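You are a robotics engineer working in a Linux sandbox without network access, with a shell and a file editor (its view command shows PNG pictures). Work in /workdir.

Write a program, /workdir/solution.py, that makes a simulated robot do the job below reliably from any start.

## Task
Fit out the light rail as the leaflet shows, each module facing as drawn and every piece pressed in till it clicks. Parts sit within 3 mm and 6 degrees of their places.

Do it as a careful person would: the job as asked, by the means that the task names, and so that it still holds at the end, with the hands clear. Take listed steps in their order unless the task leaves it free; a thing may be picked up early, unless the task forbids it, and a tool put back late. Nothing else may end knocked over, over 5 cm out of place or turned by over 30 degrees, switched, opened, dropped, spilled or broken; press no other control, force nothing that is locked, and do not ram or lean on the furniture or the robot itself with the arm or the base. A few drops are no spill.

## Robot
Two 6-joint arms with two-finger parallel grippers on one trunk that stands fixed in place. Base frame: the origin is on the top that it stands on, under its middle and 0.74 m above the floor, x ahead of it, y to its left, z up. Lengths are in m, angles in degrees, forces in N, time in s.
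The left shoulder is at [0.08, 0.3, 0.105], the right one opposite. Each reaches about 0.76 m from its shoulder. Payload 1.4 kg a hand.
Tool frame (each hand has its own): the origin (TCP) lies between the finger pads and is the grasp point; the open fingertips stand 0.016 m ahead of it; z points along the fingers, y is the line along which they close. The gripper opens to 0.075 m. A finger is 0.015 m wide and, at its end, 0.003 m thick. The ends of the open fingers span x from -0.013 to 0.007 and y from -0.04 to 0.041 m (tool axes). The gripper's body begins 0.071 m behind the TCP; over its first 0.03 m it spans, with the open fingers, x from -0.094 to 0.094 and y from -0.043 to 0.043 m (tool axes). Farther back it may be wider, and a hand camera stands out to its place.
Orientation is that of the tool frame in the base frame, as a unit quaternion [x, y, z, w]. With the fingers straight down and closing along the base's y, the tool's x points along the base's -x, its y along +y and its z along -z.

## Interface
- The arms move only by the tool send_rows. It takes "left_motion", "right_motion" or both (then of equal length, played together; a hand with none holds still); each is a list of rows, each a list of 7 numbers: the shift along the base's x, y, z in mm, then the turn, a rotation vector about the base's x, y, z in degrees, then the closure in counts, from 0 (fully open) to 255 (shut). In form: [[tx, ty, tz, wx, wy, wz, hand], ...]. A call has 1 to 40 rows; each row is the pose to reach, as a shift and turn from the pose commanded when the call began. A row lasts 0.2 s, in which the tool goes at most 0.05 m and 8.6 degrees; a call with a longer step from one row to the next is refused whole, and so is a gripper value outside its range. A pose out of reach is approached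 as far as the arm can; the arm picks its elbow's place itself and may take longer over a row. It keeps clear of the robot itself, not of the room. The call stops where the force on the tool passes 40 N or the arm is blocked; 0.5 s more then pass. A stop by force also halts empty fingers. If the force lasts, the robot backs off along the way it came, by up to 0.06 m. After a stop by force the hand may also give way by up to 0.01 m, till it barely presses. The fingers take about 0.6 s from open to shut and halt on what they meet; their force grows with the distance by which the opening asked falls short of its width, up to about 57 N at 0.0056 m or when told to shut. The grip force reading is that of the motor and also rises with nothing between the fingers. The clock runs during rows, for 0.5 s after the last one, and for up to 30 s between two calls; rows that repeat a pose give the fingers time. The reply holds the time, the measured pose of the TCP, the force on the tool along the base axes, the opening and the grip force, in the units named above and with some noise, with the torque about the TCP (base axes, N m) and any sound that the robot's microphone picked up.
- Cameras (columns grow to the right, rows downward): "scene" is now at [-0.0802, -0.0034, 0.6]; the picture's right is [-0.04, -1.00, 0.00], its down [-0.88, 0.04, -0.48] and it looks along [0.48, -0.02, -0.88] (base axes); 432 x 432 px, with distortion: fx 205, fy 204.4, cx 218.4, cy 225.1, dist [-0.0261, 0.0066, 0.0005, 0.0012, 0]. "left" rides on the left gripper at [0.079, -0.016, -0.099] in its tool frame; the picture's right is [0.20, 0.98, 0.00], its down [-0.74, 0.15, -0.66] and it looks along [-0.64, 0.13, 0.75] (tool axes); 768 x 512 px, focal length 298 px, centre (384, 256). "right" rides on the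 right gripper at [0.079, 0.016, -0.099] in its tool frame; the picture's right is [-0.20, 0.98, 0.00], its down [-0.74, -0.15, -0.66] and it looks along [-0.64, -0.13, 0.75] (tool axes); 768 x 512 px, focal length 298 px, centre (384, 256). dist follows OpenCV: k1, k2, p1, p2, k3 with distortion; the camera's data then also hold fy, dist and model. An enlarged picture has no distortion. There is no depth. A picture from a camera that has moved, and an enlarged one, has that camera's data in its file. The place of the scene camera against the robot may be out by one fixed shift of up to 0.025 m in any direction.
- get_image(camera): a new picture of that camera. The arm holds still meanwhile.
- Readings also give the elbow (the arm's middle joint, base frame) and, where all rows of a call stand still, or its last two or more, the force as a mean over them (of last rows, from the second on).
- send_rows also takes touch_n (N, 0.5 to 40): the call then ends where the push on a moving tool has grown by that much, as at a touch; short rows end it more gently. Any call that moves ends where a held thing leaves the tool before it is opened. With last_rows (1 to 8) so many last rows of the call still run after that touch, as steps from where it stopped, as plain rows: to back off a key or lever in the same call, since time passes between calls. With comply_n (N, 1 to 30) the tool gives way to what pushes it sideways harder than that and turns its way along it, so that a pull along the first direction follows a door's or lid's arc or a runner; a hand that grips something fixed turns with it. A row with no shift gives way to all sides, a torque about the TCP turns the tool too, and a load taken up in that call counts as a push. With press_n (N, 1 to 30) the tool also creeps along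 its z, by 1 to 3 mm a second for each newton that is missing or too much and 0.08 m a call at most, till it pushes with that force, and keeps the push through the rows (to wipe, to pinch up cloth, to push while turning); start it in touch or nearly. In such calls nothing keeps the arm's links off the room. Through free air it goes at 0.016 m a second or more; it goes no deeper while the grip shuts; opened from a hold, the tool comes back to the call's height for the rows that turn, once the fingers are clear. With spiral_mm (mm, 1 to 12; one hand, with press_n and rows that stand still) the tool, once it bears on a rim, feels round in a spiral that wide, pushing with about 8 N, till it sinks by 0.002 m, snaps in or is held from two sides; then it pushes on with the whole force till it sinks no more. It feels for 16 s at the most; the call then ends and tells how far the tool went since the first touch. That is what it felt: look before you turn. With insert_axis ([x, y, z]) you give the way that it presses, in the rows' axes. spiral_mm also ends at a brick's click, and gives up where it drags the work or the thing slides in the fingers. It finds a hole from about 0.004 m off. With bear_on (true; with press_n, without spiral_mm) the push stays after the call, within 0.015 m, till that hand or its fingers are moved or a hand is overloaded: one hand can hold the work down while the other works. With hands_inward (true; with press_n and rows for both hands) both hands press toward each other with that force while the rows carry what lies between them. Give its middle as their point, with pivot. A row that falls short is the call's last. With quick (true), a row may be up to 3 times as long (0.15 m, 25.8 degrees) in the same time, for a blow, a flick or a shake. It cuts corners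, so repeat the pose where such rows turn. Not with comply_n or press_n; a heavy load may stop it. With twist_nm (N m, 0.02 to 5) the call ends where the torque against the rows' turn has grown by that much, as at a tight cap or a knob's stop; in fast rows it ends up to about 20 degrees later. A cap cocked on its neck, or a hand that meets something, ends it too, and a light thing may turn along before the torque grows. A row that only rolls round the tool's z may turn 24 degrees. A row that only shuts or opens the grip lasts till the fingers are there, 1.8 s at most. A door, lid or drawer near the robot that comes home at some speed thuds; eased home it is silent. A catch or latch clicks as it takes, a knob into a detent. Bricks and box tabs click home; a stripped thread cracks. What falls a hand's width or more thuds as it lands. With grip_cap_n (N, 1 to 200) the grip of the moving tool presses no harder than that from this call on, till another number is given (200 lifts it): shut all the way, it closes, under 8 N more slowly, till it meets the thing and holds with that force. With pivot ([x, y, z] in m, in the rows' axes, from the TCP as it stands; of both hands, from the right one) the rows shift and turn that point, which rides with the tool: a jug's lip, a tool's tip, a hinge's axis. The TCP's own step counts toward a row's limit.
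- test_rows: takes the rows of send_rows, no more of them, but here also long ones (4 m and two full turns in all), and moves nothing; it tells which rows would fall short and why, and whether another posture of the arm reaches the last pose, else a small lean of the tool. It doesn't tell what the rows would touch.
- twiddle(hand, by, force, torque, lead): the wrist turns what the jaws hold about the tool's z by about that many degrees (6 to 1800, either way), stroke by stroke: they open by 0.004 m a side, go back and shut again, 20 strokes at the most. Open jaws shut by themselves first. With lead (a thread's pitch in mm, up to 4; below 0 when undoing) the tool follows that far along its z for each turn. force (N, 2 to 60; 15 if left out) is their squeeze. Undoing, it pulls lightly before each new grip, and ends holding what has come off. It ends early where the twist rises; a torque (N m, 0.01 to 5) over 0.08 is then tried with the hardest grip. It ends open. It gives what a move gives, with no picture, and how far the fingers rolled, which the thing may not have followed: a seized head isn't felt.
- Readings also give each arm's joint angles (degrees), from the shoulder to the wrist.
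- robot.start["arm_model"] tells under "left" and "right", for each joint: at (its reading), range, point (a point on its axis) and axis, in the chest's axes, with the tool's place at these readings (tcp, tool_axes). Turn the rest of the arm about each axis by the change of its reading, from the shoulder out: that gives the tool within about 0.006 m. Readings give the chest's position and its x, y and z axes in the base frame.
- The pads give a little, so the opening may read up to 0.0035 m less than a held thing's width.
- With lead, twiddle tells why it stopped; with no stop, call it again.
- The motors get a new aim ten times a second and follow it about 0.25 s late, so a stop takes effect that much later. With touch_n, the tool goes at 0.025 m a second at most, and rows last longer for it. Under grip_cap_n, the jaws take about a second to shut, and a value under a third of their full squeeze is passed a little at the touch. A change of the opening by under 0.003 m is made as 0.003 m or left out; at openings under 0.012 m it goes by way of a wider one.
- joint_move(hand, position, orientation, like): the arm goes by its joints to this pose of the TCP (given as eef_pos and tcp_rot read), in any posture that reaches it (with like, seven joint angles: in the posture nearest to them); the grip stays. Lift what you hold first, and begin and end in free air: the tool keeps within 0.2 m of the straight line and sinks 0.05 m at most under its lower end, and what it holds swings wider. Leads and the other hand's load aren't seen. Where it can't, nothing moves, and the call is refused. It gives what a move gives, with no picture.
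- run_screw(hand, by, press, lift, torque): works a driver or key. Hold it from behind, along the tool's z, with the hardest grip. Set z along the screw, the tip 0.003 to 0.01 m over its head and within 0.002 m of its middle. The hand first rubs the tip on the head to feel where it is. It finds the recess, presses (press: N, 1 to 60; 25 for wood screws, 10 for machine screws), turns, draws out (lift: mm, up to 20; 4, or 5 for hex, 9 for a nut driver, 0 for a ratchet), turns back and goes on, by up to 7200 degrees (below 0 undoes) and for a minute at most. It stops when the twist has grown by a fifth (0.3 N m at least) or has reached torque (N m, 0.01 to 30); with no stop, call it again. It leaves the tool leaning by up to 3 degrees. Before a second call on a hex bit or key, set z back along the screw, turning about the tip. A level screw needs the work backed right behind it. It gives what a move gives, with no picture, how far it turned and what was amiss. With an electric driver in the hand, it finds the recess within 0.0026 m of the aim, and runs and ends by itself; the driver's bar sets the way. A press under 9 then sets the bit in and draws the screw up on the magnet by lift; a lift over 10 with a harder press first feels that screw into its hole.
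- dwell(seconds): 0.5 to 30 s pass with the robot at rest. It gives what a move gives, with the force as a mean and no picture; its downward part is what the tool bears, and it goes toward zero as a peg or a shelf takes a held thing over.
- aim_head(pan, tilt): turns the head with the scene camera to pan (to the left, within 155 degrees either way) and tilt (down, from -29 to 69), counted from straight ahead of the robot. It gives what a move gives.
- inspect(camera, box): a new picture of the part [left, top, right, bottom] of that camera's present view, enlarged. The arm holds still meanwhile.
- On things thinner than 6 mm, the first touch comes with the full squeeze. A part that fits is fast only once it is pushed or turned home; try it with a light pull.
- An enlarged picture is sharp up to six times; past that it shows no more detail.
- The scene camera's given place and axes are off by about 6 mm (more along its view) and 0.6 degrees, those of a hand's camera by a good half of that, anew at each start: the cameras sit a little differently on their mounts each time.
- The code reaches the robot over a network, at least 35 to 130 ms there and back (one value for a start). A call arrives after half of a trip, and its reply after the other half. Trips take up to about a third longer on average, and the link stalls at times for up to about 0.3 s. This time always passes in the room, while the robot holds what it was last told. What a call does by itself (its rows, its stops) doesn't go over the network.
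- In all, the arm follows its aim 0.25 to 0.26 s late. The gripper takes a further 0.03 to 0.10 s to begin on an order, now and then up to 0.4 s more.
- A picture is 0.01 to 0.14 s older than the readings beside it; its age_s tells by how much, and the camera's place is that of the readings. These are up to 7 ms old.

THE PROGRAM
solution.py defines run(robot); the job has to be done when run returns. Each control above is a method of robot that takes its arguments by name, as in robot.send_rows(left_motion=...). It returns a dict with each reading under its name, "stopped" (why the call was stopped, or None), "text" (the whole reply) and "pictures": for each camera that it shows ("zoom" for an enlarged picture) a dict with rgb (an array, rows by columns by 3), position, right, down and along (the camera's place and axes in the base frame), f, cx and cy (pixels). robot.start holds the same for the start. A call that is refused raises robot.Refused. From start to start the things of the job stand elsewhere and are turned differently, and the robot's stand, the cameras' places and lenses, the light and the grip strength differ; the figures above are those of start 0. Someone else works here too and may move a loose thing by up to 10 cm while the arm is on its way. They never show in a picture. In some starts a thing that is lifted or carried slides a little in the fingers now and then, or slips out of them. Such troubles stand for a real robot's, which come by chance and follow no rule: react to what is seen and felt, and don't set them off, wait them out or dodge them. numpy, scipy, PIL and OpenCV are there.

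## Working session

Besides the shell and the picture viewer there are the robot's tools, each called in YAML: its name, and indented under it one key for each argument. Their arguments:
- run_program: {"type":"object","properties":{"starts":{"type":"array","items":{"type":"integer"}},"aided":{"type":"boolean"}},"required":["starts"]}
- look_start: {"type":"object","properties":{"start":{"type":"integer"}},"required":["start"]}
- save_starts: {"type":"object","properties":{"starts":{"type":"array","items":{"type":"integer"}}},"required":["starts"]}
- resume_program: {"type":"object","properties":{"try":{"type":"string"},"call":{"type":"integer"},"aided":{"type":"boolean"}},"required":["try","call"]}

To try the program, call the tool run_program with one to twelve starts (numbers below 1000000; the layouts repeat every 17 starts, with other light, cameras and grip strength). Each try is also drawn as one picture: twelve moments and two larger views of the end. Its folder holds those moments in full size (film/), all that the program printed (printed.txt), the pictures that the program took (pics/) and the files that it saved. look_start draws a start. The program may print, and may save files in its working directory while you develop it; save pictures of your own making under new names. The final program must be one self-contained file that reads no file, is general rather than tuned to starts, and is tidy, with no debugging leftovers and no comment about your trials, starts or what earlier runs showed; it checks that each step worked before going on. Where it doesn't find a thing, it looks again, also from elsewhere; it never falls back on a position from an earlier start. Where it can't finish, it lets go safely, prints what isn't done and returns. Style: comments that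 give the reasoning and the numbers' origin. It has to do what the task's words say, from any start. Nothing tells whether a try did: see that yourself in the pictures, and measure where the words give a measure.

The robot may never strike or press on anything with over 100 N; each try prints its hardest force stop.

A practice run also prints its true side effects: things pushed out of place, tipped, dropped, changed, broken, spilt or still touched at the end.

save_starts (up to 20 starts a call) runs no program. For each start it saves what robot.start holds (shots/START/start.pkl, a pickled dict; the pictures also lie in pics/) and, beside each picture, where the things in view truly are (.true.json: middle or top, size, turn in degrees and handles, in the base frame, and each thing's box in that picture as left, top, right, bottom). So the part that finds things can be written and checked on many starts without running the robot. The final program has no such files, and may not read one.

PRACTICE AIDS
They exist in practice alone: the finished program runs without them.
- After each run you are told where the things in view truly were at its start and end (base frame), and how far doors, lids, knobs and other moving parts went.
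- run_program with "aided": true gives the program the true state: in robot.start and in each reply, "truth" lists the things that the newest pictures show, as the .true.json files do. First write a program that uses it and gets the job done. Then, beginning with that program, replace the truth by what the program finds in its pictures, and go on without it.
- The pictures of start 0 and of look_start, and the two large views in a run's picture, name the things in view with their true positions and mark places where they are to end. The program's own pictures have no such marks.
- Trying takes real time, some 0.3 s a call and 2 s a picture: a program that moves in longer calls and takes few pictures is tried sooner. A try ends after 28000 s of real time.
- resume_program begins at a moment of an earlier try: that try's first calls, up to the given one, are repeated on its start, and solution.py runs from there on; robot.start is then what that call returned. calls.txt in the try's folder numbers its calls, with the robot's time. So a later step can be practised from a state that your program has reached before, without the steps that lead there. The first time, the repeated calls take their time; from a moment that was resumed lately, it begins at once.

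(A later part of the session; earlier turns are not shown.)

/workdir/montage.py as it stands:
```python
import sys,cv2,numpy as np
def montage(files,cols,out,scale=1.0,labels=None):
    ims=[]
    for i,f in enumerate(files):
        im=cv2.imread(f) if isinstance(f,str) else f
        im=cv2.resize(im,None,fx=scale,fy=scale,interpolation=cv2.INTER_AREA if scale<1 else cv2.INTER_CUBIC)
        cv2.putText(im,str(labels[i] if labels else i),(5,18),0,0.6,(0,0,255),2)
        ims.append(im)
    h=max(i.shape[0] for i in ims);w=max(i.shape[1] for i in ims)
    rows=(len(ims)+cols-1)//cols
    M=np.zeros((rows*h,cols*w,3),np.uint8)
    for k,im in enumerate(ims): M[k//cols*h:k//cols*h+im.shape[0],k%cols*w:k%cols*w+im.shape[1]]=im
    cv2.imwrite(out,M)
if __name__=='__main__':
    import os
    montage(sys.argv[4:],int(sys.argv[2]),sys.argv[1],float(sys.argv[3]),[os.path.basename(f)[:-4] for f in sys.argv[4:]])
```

View /workdir/v/m1.png

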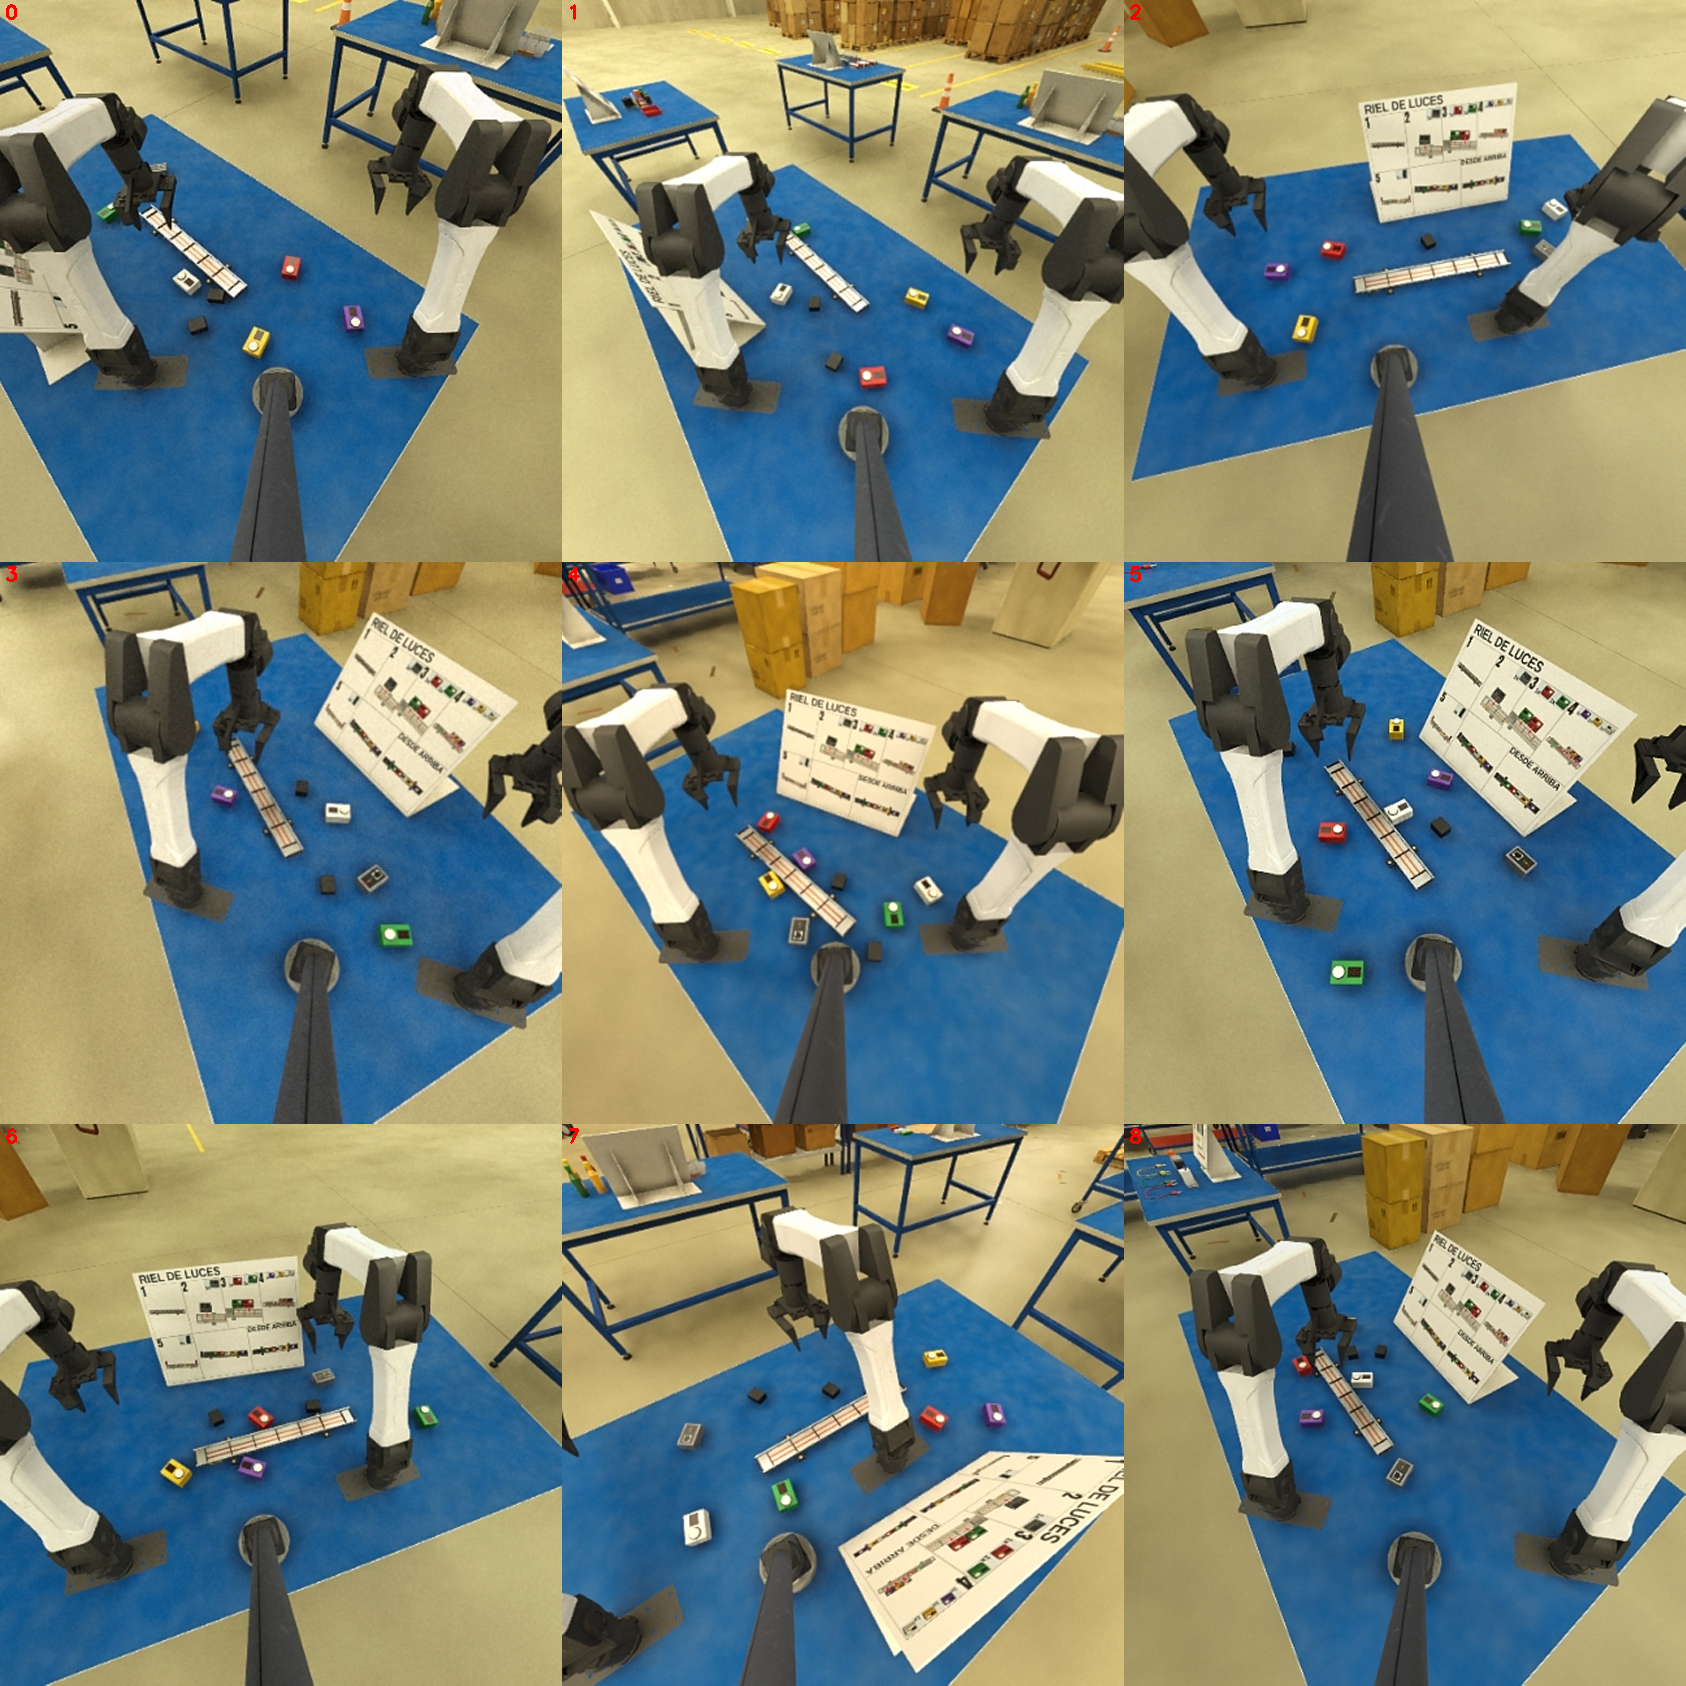

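View /workdir/v/m2.png

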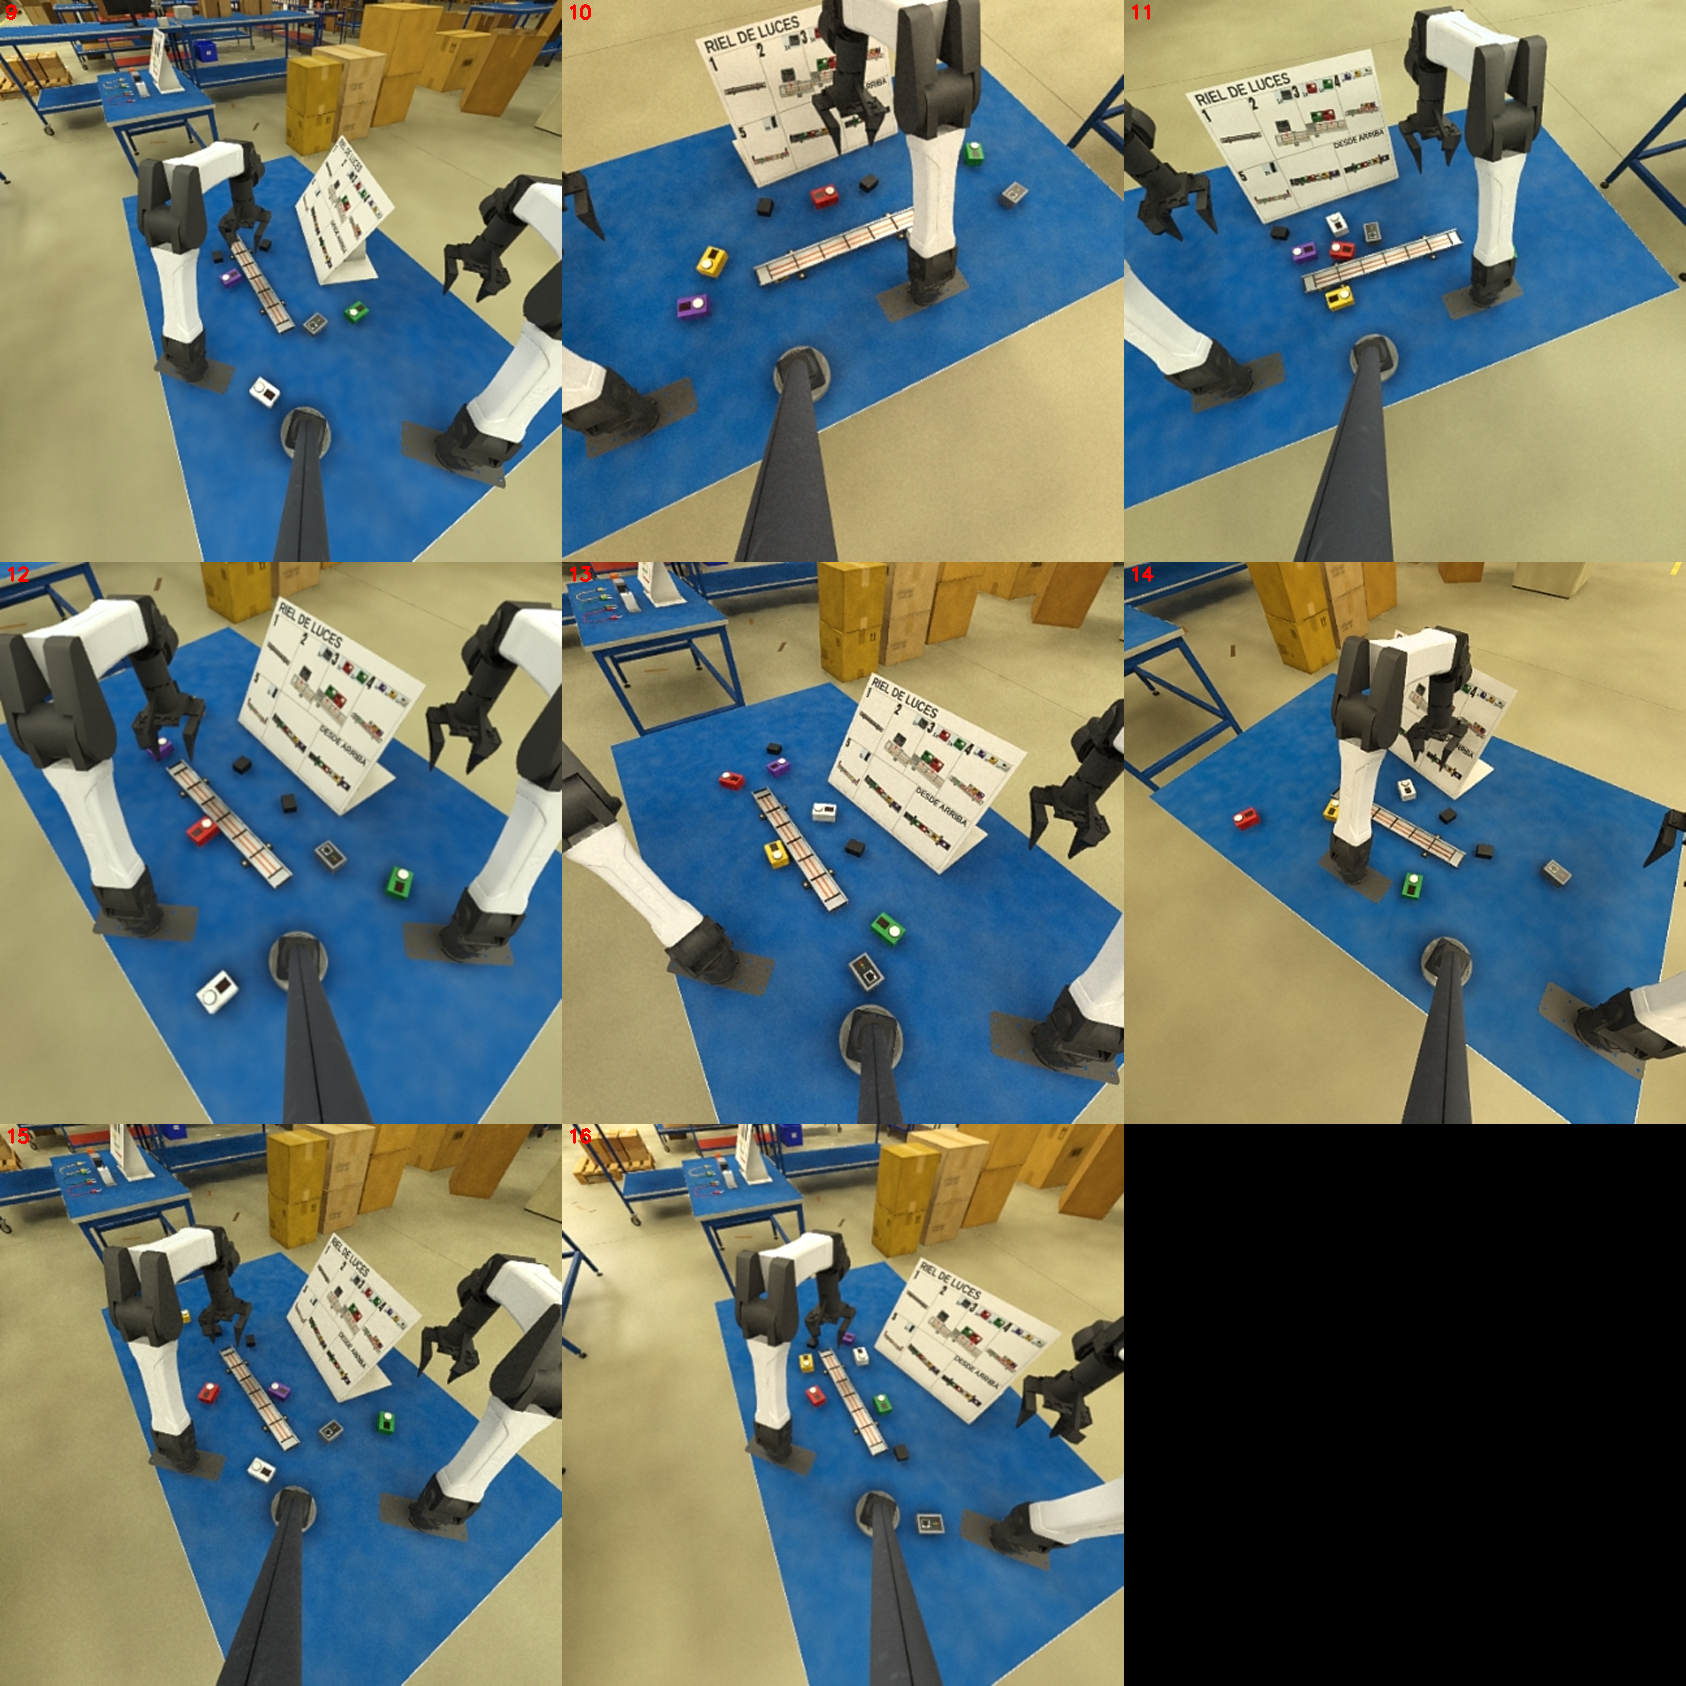

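```bash
cd /workdir; cat > solution.py <<'E'
import numpy as np, json
def proj(p,c):
    d=np.array(p)-c['position']
    return c['cx']+c['f']*d@c['right']/(d@c['along']), c['cy']+c['f']*d@c['down']/(d@c['along'])
def run(robot):
    s=robot.start
    print(s['truth'])
    c=s['pictures']['scene']
    T=s['truth']
    if isinstance(T,dict): T=T['things']
    for t in T:
        u,v=proj(t['centre'],c)
        if 'leaflet' in t['name']:
            r=robot.inspect(camera='scene',box=[int(u-75),int(v-75),int(u+75),int(v+75)])
            print({k:(x if k!='rgb' else x.shape) for k,x in r['pictures']['zoom'].items()})
            for du in (-40,0,40):
                for dv in (-30,20):
                    r=robot.inspect(camera='scene',box=[int(u+du-32),int(v+dv-32),int(u+du+32),int(v+dv+32)])
        else:
            r=robot.inspect(camera='scene',box=[int(u-20),int(v-20),int(u+20),int(v+20)])
    print(r['text'])
    print(r.keys())
    r=robot.inspect(camera='scene',box=[120,180,300,300])
    r=robot.inspect(camera='scene',box=[0,0,432,432])
    print({k:(x if k!='rgb' else x.shape) for k,x in r['pictures']['zoom'].items()})
    r=robot.inspect(camera='left',box=[284,156,484,356])
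    print({k:(x if k!='rgb' else x.shape) for k,x in r['pictures']['zoom'].items()})
    print(dir(robot))
E
```

```text
(no output)
```

run_program:
  starts: [6]
  aided: true

```text
start 6: the program ran to its end; ended at 2 s after 18 calls; force stops 0; side effects: none; picture: runs/003_start6/film.png
truly, at the start (base frame, m): feed module middle [0.38, -0.286, 0.013], turned 92.0 degrees; green light module middle [0.166, -0.496, 0.016], turned -6.0 degrees; red light module middle [0.297, -0.072, 0.016], turned -149.0 degrees; white light module middle [0.327, -0.496, 0.016], turned -45.0 degrees; yellow light module middle [0.21, 0.16, 0.016], turned -138.0 degrees; purple light module middle [0.166, -0.016, 0.016], turned -125.0 degrees; end cap middle [0.294, -0.22, 0.011], turned -12.0 degrees; end cap middle [0.339, 0.043, 0.011], turned 103.0 degrees; light rail leaflet middle [0.572, -0.056, 0.133], turned -97.0 degrees
truly, at the end (base frame, m): feed module middle [0.38, -0.286, 0.013], turned 92.0 degrees; green light module middle [0.166, -0.496, 0.016], turned -6.0 degrees; red light module middle [0.297, -0.072, 0.016], turned -149.0 degrees; white light module middle [0.327, -0.496, 0.016], turned -45.0 degrees; yellow light module middle [0.21, 0.16, 0.016], turned -138.0 degrees; purple light module middle [0.166, -0.016, 0.016], turned -125.0 degrees; end cap middle [0.294, -0.22, 0.011], turned -12.0 degrees; end cap middle [0.339, 0.043, 0.011], turned 103.0 degrees; light rail leaflet middle [0.572, -0.056, 0.133], turned -97.0 degrees
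166, -0.496, 0.016], 'size': [0.058, 0.04, 0.032], 'yaw': -6.0, 'tilt': 0, 'foot_top_z': [0.0, 0.033]}, {'name': 'red light module', 'centre': [0.297, -0.072, 0.016], 'size': [0.058, 0.04, 0.032], 'yaw': -149.0, 'tilt': 0, 'foot_top_z': [0.0, 0.033]}, {'name': 'white light module', 'centre': [0.327, -0.496, 0.016], 'size': [0.058, 0.04, 0.032], 'yaw': -45.0, 'tilt': 0, 'foot_top_z': [0.0, 0.033]}, {'name': 'yellow light module', 'centre': [0.21, 0.16, 0.016], 'size': [0.058, 0.04, 0.032], 'yaw': -138.0, 'tilt': 0, 'foot_top_z': [0.0, 0.033]}, {'name': 'purple light module', 'centre': [0.166, -0.016, 0.016], 'size': [0.058, 0.04, 0.032], 'yaw': -125.0, 'tilt': 0, 'foot_top_z': [0.0, 0.033]}, {'name': 'end cap', 'centre': [0.294, -0.22, 0.011], 'size': [0.022, 0.04, 0.031], 'yaw': -12.0, 'tilt': 90, 'foot_top_z': [0.0, 0.022]}, {'name': 'end cap', 'centre': [0.339, 0.043, 0.011], 'size': [0.022, 0.04, 0.031], 'yaw': 103.0, 'tilt': 90, 'foot_top_z': [0.0, 0.022]}, {'name': 'light rail leaflet', 'centre': [0.572, -0.056, 0.133], 'size': [0.42, 0.193, 0.265], 'yaw': -97.0, 'tilt': 0, 'foot_top_z': [0.0, 0.265]}]
{'position': array([-0.0773, -0.0269,  0.6065]), 'right': array([-0.3095, -0.9509,  0.    ]), 'down': array([-0.7964,  0.2592, -0.5465]), 'along': array([ 0.5196, -0.1691, -0.8375]), 'f': 567.5, 'cx': 352.7, 'cy': 426.6, 'age_s': 0.031, 'rgb': (432, 432, 3)}
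6.68 times; it has an f, cx and cy of its own
dict_keys(['stopped', 'text', '6.68 times; it has an f, cx and cy of its own', 'truth', 'pictures'])
{'position': array([-0.0773, -0.0269,  0.6065]), 'right': array([-0.3095, -0.9509,  0.    ]), 'down': array([-0.7964,  0.2592, -0.5465]), 'along': array([ 0.5196, -0.1691, -0.8375]), 'f': 195.9, 'cx': 219.4, 'cy': 225.3, 'age_s': 0.017, 'rgb': (432, 432, 3)}
{'position': array([0.3179, 0.279 , 0.2123]), 'right': array([-0.2051,  0.9787, -0.0018]), 'down': array([0.7523, 0.1588, 0.6394]), 'along': array([ 0.6261,  0.1299, -0.7688]), 'f': 763.9, 'cx': 384.0, 'cy': 256.0, 'age_s': 0.015, 'rgb': (512, 768, 3)}
['Refused', '__class__', '__delattr__', '__dict__', '__dir__', '__doc__', '__eq__', '__firstlineno__', '__format__', '__ge__', '__getattr__', '__getattribute__', '__getstate__', '__gt__', '__hash__', '__init__', '__init_subclass__', '__le__', '__lt__', '__module__', '__ne__', '__new__', '__reduce__', '__reduce_ex__', '__repr__', '__setattr__', '__sizeof__', '__static_attributes__', '__str__', '__subclasshook__', '__weakref__', '_answer', '_n', 'start']
```

```bash
cd /workdir; ls -R runs/003_start6 | head -80; cat runs/003_start6/calls.txt; cd runs/003_start6/pics; python3 /workdir/montage.py /workdir/v/m1.png 4 1 $(ls *zoom*.png | head -16)
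```

```text
runs/003_start6:
calls.txt
film
film.png
pics
printed.txt
solution.py

runs/003_start6/film:
00_0s.png
01_0s.png
02_0s.png
03_0s.png
04_0s.png
05_0s.png
06_2s.png
07_2s.png
08_2s.png
09_2s.png
10_2s.png
11_2s.png

runs/003_start6/pics:
000_left.json
000_left.png
000_right.json
000_right.png
000_scene.json
000_scene.png
001_zoom.json
001_zoom.png
002_zoom.json
002_zoom.png
003_zoom.json
003_zoom.png
004_zoom.json
004_zoom.png
005_zoom.json
005_zoom.png
006_zoom.json
006_zoom.png
007_zoom.json
007_zoom.png
008_zoom.json
008_zoom.png
009_zoom.json
009_zoom.png
010_zoom.json
010_zoom.png
011_zoom.json
011_zoom.png
012_zoom.json
012_zoom.png
013_zoom.json
013_zoom.png
014_zoom.json
014_zoom.png
015_zoom.json
015_zoom.png
016_zoom.json
016_zoom.png
017_zoom.json
017_zoom.png
018_zoom.json
018_zoom.png
1 0.1 s inspect
2 0.2 s inspect
3 0.3 s inspect
4 0.4 s inspect
5 0.5 s inspect
6 0.6 s inspect
7 0.7 s inspect
8 0.9 s inspect
9 1.0 s inspect
10 1.1 s inspect
11 1.1 s inspect
12 1.3 s inspect
13 1.4 s inspect
14 1.5 s inspect
15 1.6 s inspect
16 1.7 s inspect
17 1.8 s inspect
18 1.9 s inspect
```

View /workdir/v/m1.png

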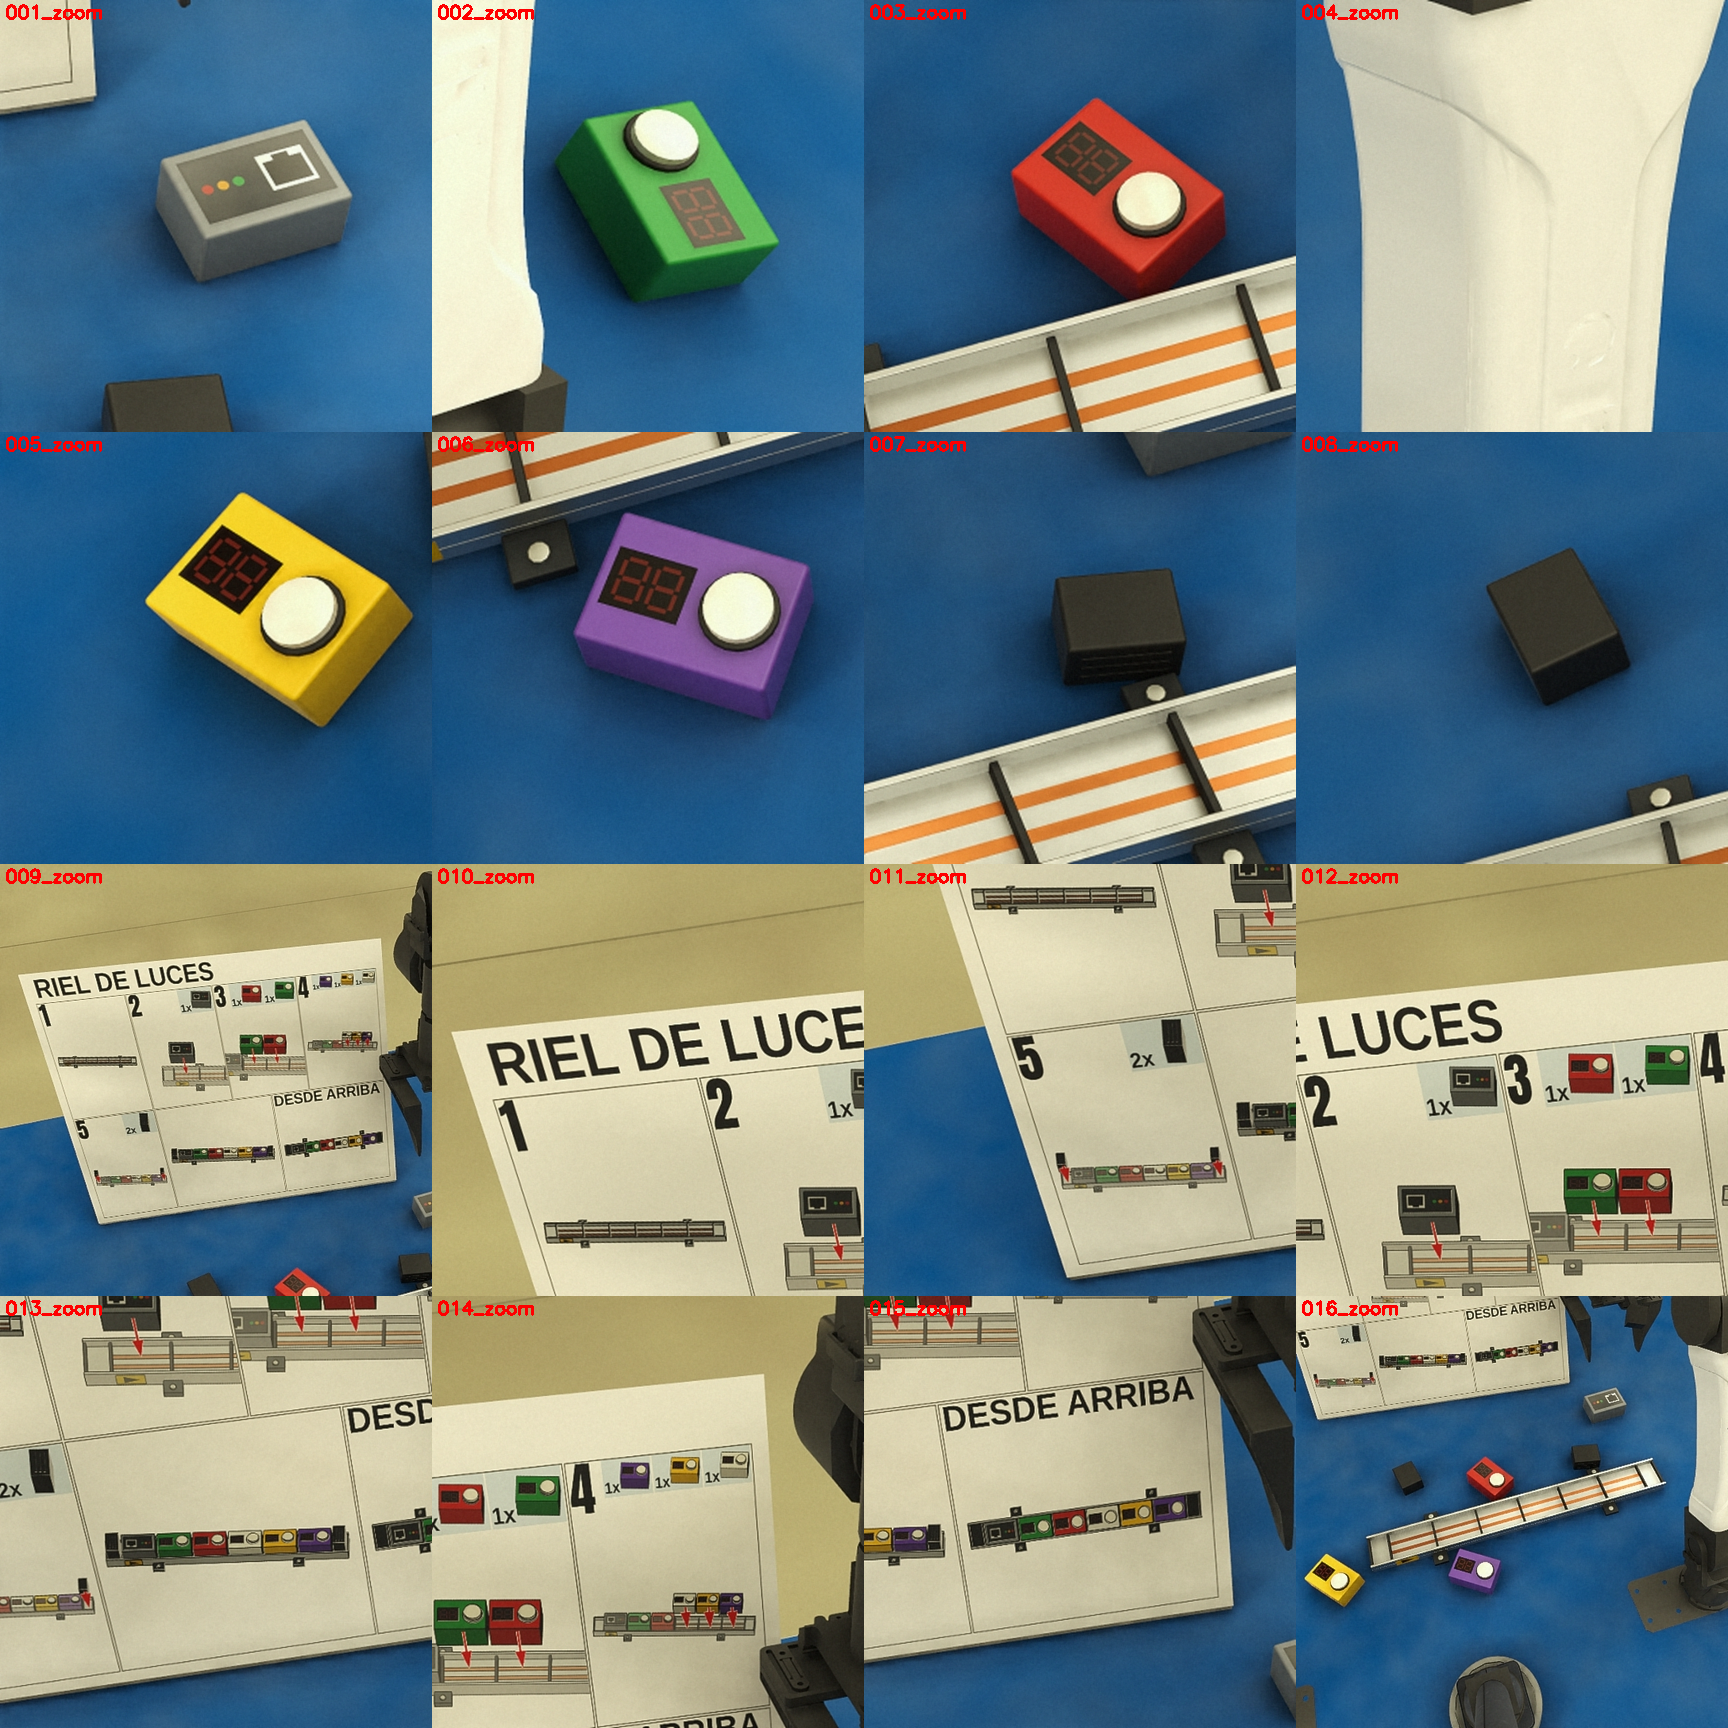

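View /workdir/runs/003_start6/film.png

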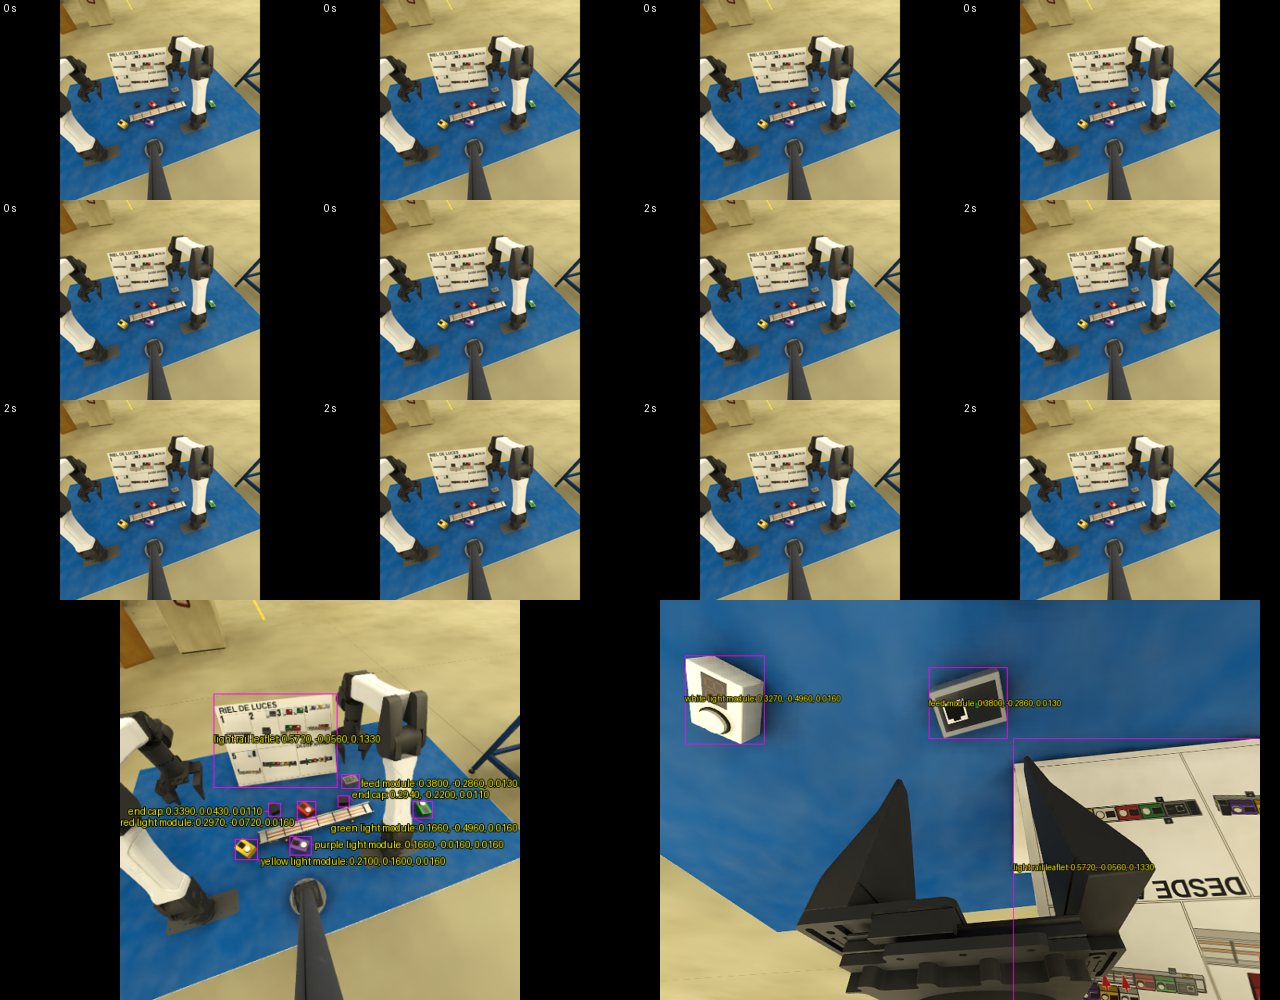

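```bash
cd /workdir; cat > kin0.py <<'E'
import pickle,numpy as np
from scipy.spatial.transform import Rotation as Rot
np.set_printoptions(precision=4,suppress=True,linewidth=150)
def zero(m):
    # move the model to q = 0,0,0,0,90,0
    idx=[0,1,3,4,5,6]
    P=np.array(m['point'])[idx];A=np.array(m['axis'])[idx];at=np.array(m['at'])[idx]
    A/=np.linalg.norm(A,axis=1)[:,None]
    q=np.array([0,0,90,90,90,0.])
    R=np.eye(3);t=np.zeros(3);out=[]
    for p,a,d in zip(P,A,q-at):
        out.append((R@p+t,R@a))
        Ri=Rot.from_rotvec(a*np.radians(d)).as_matrix()
        t=R@(p-Ri@p)+t;R=R@Ri
    return out,R@np.array(m['tcp'])+t,R@np.array(m['tool_axes']).T
for s in (0,2,13):
    d=pickle.load(open(f'shots/{s}/start.pkl','rb'))
    for h in ('left','right'):
        o,t,R=zero(d['arm_model'][h])
        print(s,h)
        if s==0:
            for p,a in o: print(p,a)
        print(t,R.ravel())
for s in range(17):
    d=pickle.load(open(f'shots/{s}/start.pkl','rb'))
    c=d['pictures']['scene']
    print(s,d['left_eef_pos'],d['right_eef_pos'],d['left_joint angles'][0],d['right_joint angles'][0],d['head pan, tilt'],c['position'],c['f'],d['pictures']['left']['f'])
E
python3 kin0.py
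```

```text
0 left
[ 0.06    0.3    -0.0409] [ 0.  0. -1.]
[ 0.08  0.3  -0.  ] [-0.  1.  0.]
[0.08  0.3   0.264] [-0.  1.  0.]
[0.325  0.3    0.3241] [-0.  1. -0.]
[0.3644 0.3001 0.25  ] [ 1.     -0.      0.0001]
[0.3249 0.3    0.2147] [-0.0002 -0.      1.    ]
[0.281  0.3    0.0837] [-1.      0.      0.0002 -0.      1.      0.     -0.0001 -0.0001 -1.    ]
0 right
[ 0.06   -0.3    -0.0409] [0. 0. 1.]
[ 0.08 -0.3  -0.  ] [0. 1. 0.]
[ 0.0799 -0.3     0.264 ] [ 0.  1. -0.]
[ 0.325  -0.3     0.3241] [ 0.  1. -0.]
[ 0.3645 -0.3001  0.2501] [-1.  0. -0.]
[ 0.325  -0.3001  0.2148] [ 0.     -0.0001 -1.    ]
[ 0.281  -0.3     0.0838] [-1.      0.0001  0.      0.0001  1.     -0.0001 -0.     -0.0001 -1.    ]
2 left
[0.2809 0.3    0.0838] [-1.     -0.      0.     -0.      1.     -0.0001  0.     -0.0001 -1.    ]
2 right
[ 0.281  -0.3     0.0838] [-1.     -0.0001 -0.     -0.      1.      0.      0.      0.     -1.    ]
13 left
[0.281  0.3001 0.0838] [-1.     -0.     -0.0001 -0.0001  1.      0.      0.     -0.     -1.    ]
13 right
[ 0.281  -0.3     0.0837] [-1.     -0.0001  0.0002 -0.      1.      0.     -0.0002 -0.     -1.    ]
0 [0.3961, 0.2951, 0.1076] [0.3977, -0.2948, 0.1332] 0.5 0.6 [-2.5, 61.3] [-0.0802 -0.0034  0.6   ] 205.0 298.4
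1 [0.3962, 0.2952, 0.1131] [0.3968, -0.2952, 0.1198] 0.5 0.5 [5.1, 53.3] [-0.068   0.0082  0.6121] 190.2 298.4
2 [0.3973, 0.2957, 0.1133] [0.1935, -0.5279, 0.1187] 0.5 -51.7 [-12.2, 63.6] [-0.0856 -0.016   0.5968] 192.0 298.4
3 [0.392, 0.2956, 0.113] [0.3969, -0.2957, 0.119] 0.5 0.4 [18.7, 62.8] [-0.0865  0.0248  0.598 ] 218.6 298.4
4 [0.3962, 0.2951, 0.1178] [0.3062, -0.2949, 0.1243] 0.5 0.6 [-2.1, 58.3] [-0.0752 -0.0032  0.6043] 197.8 298.4
5 [0.3987, 0.2944, 0.1116] [0.3796, -0.4053, 0.1196] 0.5 -16.4 [10.2, 61.8] [-0.0821  0.014   0.5994] 223.7 298.4
6 [0.3956, 0.2954, 0.1112] [0.3991, -0.2958, 0.1187] 0.5 0.5 [-18.0, 56.9] [-0.0773 -0.0269  0.6065] 202.0 298.4
7 [0.3986, 0.295, 0.1123] [0.3983, -0.2953, 0.1197] 0.5 0.4 [-34.5, 57.9] [-0.0896 -0.0483  0.6048] 205.8 298.4
8 [0.3987, 0.2946, 0.1122] [0.3989, -0.295, 0.1192] 0.6 0.5 [9.5, 55.8] [-0.0726  0.0146  0.6082] 207.9 298.4
9 [0.397, 0.2953, 0.1132] [0.3974, -0.2956, 0.1195] 0.5 0.4 [17.4, 53.7] [-0.0725  0.0274  0.6114] 189.1 298.4
10 [0.3964, 0.295, 0.1121] [0.397, -0.2952, 0.1192] 0.5 0.5 [-24.9, 66.2] [-0.0951 -0.0301  0.5935] 232.4 298.4
11 [0.3966, 0.2955, 0.1127] [0.3975, -0.2954, 0.1193] 0.5 0.5 [-20.6, 67.4] [-0.095  -0.0245  0.592 ] 194.0 298.4
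12 [0.3963, 0.2956, 0.1128] [0.3976, -0.2954, 0.1191] 0.5 0.5 [4.8, 62.1] [-0.0816  0.0066  0.599 ] 240.4 298.4
13 [0.1887, 0.6291, 0.1103] [0.3976, -0.295, 0.1191] -62.1 0.5 [12.8, 53.2] [-0.0699  0.0205  0.6121] 237.9 298.4
14 [0.3962, 0.2952, 0.1127] [0.3976, -0.2957, 0.1194] 0.4 0.4 [33.7, 62.7] [-0.0954  0.043   0.5981] 191.8 298.4
15 [0.396, 0.2947, 0.1122] [0.3973, -0.2946, 0.1189] 0.6 0.6 [13.2, 60.3] [-0.0805  0.0186  0.6014] 182.8 298.4
16 [0.3961, 0.2952, 0.1177] [0.305, -0.2959, 0.1243] 0.5 0.6 [20.7, 60.6] [-0.0841  0.0287  0.6011] 175.3 298.4
```

```bash
cd /workdir; cat > base.py <<'E'
import numpy as np, cv2, time, pickle
from scipy.spatial.transform import Rotation as Rot
np.set_printoptions(precision=4,suppress=True,linewidth=170)
def rv(v): return cv2.Rodrigues(np.array(v,float))[0]
def lg(R): return Rot.from_matrix(R).as_rotvec()
def pose(R=np.eye(3),t=(0,0,0)):
    T=np.eye(4);T[:3,:3]=R;T[:3,3]=t;return T
def Rz(d): return rv([0,0,np.radians(d)])
def Ry(d): return rv([0,np.radians(d),0])
def Rx(d): return rv([np.radians(d),0,0])
DOWN=np.diag([-1.,1,-1])
def tcp(r,h): return pose(Rot.from_quat(r[h+'_tcp_rot']).as_matrix(),r[h+'_eef_pos'])
def rows_to(T0,T1,grip,step=0.03,ang=7,hold=0):
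    d=T1[:3,3]-T0[:3,3];w=np.degrees(lg(T1[:3,:3]@T0[:3,:3].T))
    n=int(max(1,np.ceil(np.linalg.norm(d)/step),np.ceil(np.linalg.norm(w)/ang)))
    rows=[[*(d*1000*k/n),*(w*k/n),grip] for k in range(1,n+1)]
    return [[float(x) for x in r] for r in rows+[rows[-1]]*hold]
def proj(p,c):
    d=np.array(p)-c['position']
    return c['cx']+c['f']*d@c['right']/(d@c['along']), c['cy']+c['f']*d@c['down']/(d@c['along'])
E
cat > exp.py <<'E'
def run(robot):
    r=robot.start
    t0=time.time()
    def go(h,T,grip=0,**k):
        nonlocal r
        t0=time.time()
        r=robot.send_rows(**{h+'_motion':rows_to(tcp(r,h),T,grip,**k)})
        M=tcp(r,h)
        print(h,'err',(M[:3,3]-T[:3,3])*1000,np.degrees(lg(M[:3,:3]@T[:3,:3].T)),r[h+'_joint angles'],r[h+'_ft_force'],r['stopped'],list(r['pictures']),round(time.time()-t0,2),r['clock'])
    # gripper geometry: show the left hand to the scene camera and the right camera
    go('left',pose(DOWN,[0.33,0.2,0.16]))
    print(r['text']);print(r.keys())
    for R,p in ((Rz(-90)@Ry(-80)@DOWN,[0.25,-0.05,0.3]),(Rz(-90)@Ry(-80)@Rz(80)@DOWN,[0.25,-0.05,0.3]),(Rz(-90)@Ry(-80)@Rz(-80)@DOWN,[0.25,-0.05,0.3])):
        T=pose(R,p)
        try:
            print(robot.test_rows(left_motion=rows_to(tcp(r,'left'),T,0))['text'])
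        except Exception as e: print(e)
        go('left',T);go('left',T)
        c=robot.get_image(camera='scene')['pictures']['scene']
        u,v=proj((tcp(r,'left')@[0,0,-0.07,1])[:3],c)
        robot.inspect(camera='scene',box=[int(u-60),int(v-60),int(u+60),int(v+60)])
        print(tcp(r,'left'))
    for b in ([480,200,768,392],[520,180,648,266],[620,180,748,266],[640,380,768,512]):
        robot.inspect(camera='right',box=b)
E
cat base.py exp.py > solution.py
```

```text
(no output)
```

run_program:
  starts: [6]

```text
start 6: the program ran to its end; ended at 18 s after 20 calls; force stops 0; side effects: none; picture: runs/004_start6/film.png
truly, at the start (base frame, m): feed module middle [0.38, -0.286, 0.013], turned 92.0 degrees; green light module middle [0.166, -0.496, 0.016], turned -6.0 degrees; red light module middle [0.297, -0.072, 0.016], turned -149.0 degrees; white light module middle [0.327, -0.496, 0.016], turned -45.0 degrees; yellow light module middle [0.21, 0.16, 0.016], turned -138.0 degrees; purple light module middle [0.166, -0.016, 0.016], turned -125.0 degrees; end cap middle [0.294, -0.22, 0.011], turned -12.0 degrees; end cap middle [0.339, 0.043, 0.011], turned 103.0 degrees; light rail leaflet middle [0.572, -0.056, 0.133], turned -97.0 degrees
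truly, at the end (base frame, m): feed module middle [0.38, -0.286, 0.013], turned 92.0 degrees; green light module middle [0.166, -0.496, 0.016], turned -6.0 degrees; red light module middle [0.297, -0.072, 0.016], turned -149.0 degrees; white light module middle [0.327, -0.496, 0.016], turned -45.0 degrees; yellow light module middle [0.21, 0.16, 0.016], turned -138.0 degrees; purple light module middle [0.166, -0.016, 0.016], turned -125.0 degrees; end cap middle [0.294, -0.22, 0.011], turned -12.0 degrees; light rail leaflet middle [0.572, -0.056, 0.133], turned -97.0 degrees
15, 0.1997, 0.1566]
left_tcp_rot: [0.002, 1.0, -0.002, -0.006]
left_ft_force: [2.5, -0.5, 0.5]
left_wrist_torque: [-0.06, -0.06, -0.06]
left_gripper_width: 0.075
left_grasp_force: 0.1
left_joint angles: [17.4, 13.9, 0.0, 81.8, 84.8, 89.6, 17.2]
left_elbow: [0.14, 0.2751, 0.3608]
right_eef_pos: [0.3992, -0.2956, 0.1187]
right_tcp_rot: [-0.001, 1.0, 0.003, -0.011]
right_ft_force: [1.1, -0.2, 0.5]
right_wrist_torque: [0.01, -0.02, 0.01]
right_gripper_width: 0.075
right_grasp_force: 0.1
right_joint angles: [0.5, 26.3, 0.0, 73.8, 81.3, 89.5, 0.4]
right_elbow: [0.197, -0.299, 0.3421]
left joints allow a turn about the tool's z of: [140.0, -100.0]
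chest position: [-0.0, -0.0002, 0.1047]
chest axes: [[1.0, 0.0, 0.0], [0.0, 1.0, 0.0], [0.0, 0.0, 1.0]]
head pan, tilt: [-18.0, 56.9]
dict_keys(['stopped', 'text', 'clock', 'left_eef_pos', 'left_tcp_rot', 'left_ft_force', 'left_wrist_torque', 'left_gripper_width', 'left_grasp_force', 'left_joint angles', 'left_elbow', 'right_eef_pos', 'right_tcp_rot', 'right_ft_force', 'right_wrist_torque', 'right_gripper_width', 'right_grasp_force', 'right_joint angles', 'right_elbow', "left joints allow a turn about the tool's z of", 'chest position', 'chest axes', 'head pan, tilt', 'pictures'])
every row is in reach
left err [-1.   3.   7.8] [-0.763   0.3047  1.1197] [45.5, -16.7, 0.0, 112.3, 6.9, 47.2, -8.2] [1.1, 0.0, 0.7] None [] 0.88 5.7
left err [ 0.4 -0.6 -1. ] [ 0.0983 -0.02    0.2283] [45.7, -15.5, 0.0, 112.5, 6.9, 46.7, -9.6] [0.2, 0.5, 0.5] None [] 0.38 6.5
[[-0.0004  1.      0.004   0.2504]
 [ 0.1753  0.004  -0.9845 -0.0506]
 [-0.9845  0.0004 -0.1753  0.299 ]
 [ 0.      0.      0.      1.    ]]
every row is in reach
left err [-2.7 -2.   1.2] [-0.9451 -1.2105 -0.2914] [39.4, -9.9, 0.0, 116.3, -2.2, 40.1, 67.9] [0.5, 0.2, 0.7] None [] 0.66 9.8
left err [-0.2 -0.1 -2.7] [-0.0693  0.384   0.0882] [38.8, -9.6, 0.0, 116.2, -1.1, 39.8, 68.3] [-2.3, 0.2, -1.4] None [] 0.21 10.6
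[[-0.986   0.1669  0.0004  0.2498]
 [ 0.0284  0.1701 -0.985  -0.0501]
 [-0.1644 -0.9712 -0.1725  0.2973]
 [ 0.      0.      0.      1.    ]]
every row is in reach
left err [ 4.  -0.1 -3.4] [0.3673 1.5423 0.3691] [51.3, -23.0, 0.0, 125.8, 0.5, 52.2, -86.7] [1.1, -0.7, 0.3] None [] 1.11 16.1
left err [ 0.1 -0.2  0.3] [-0.0693 -0.384  -0.0882] [52.0, -23.8, 0.0, 126.2, 0.0, 52.7, -88.1] [1.9, -0.6, 0.6] None [] 0.36 17.0
[[ 0.986   0.1669 -0.0004  0.2501]
 [ 0.0284 -0.1701 -0.985  -0.0502]
 [-0.1644  0.9712 -0.1725  0.3003]
 [ 0.      0.      0.      1.    ]]
```

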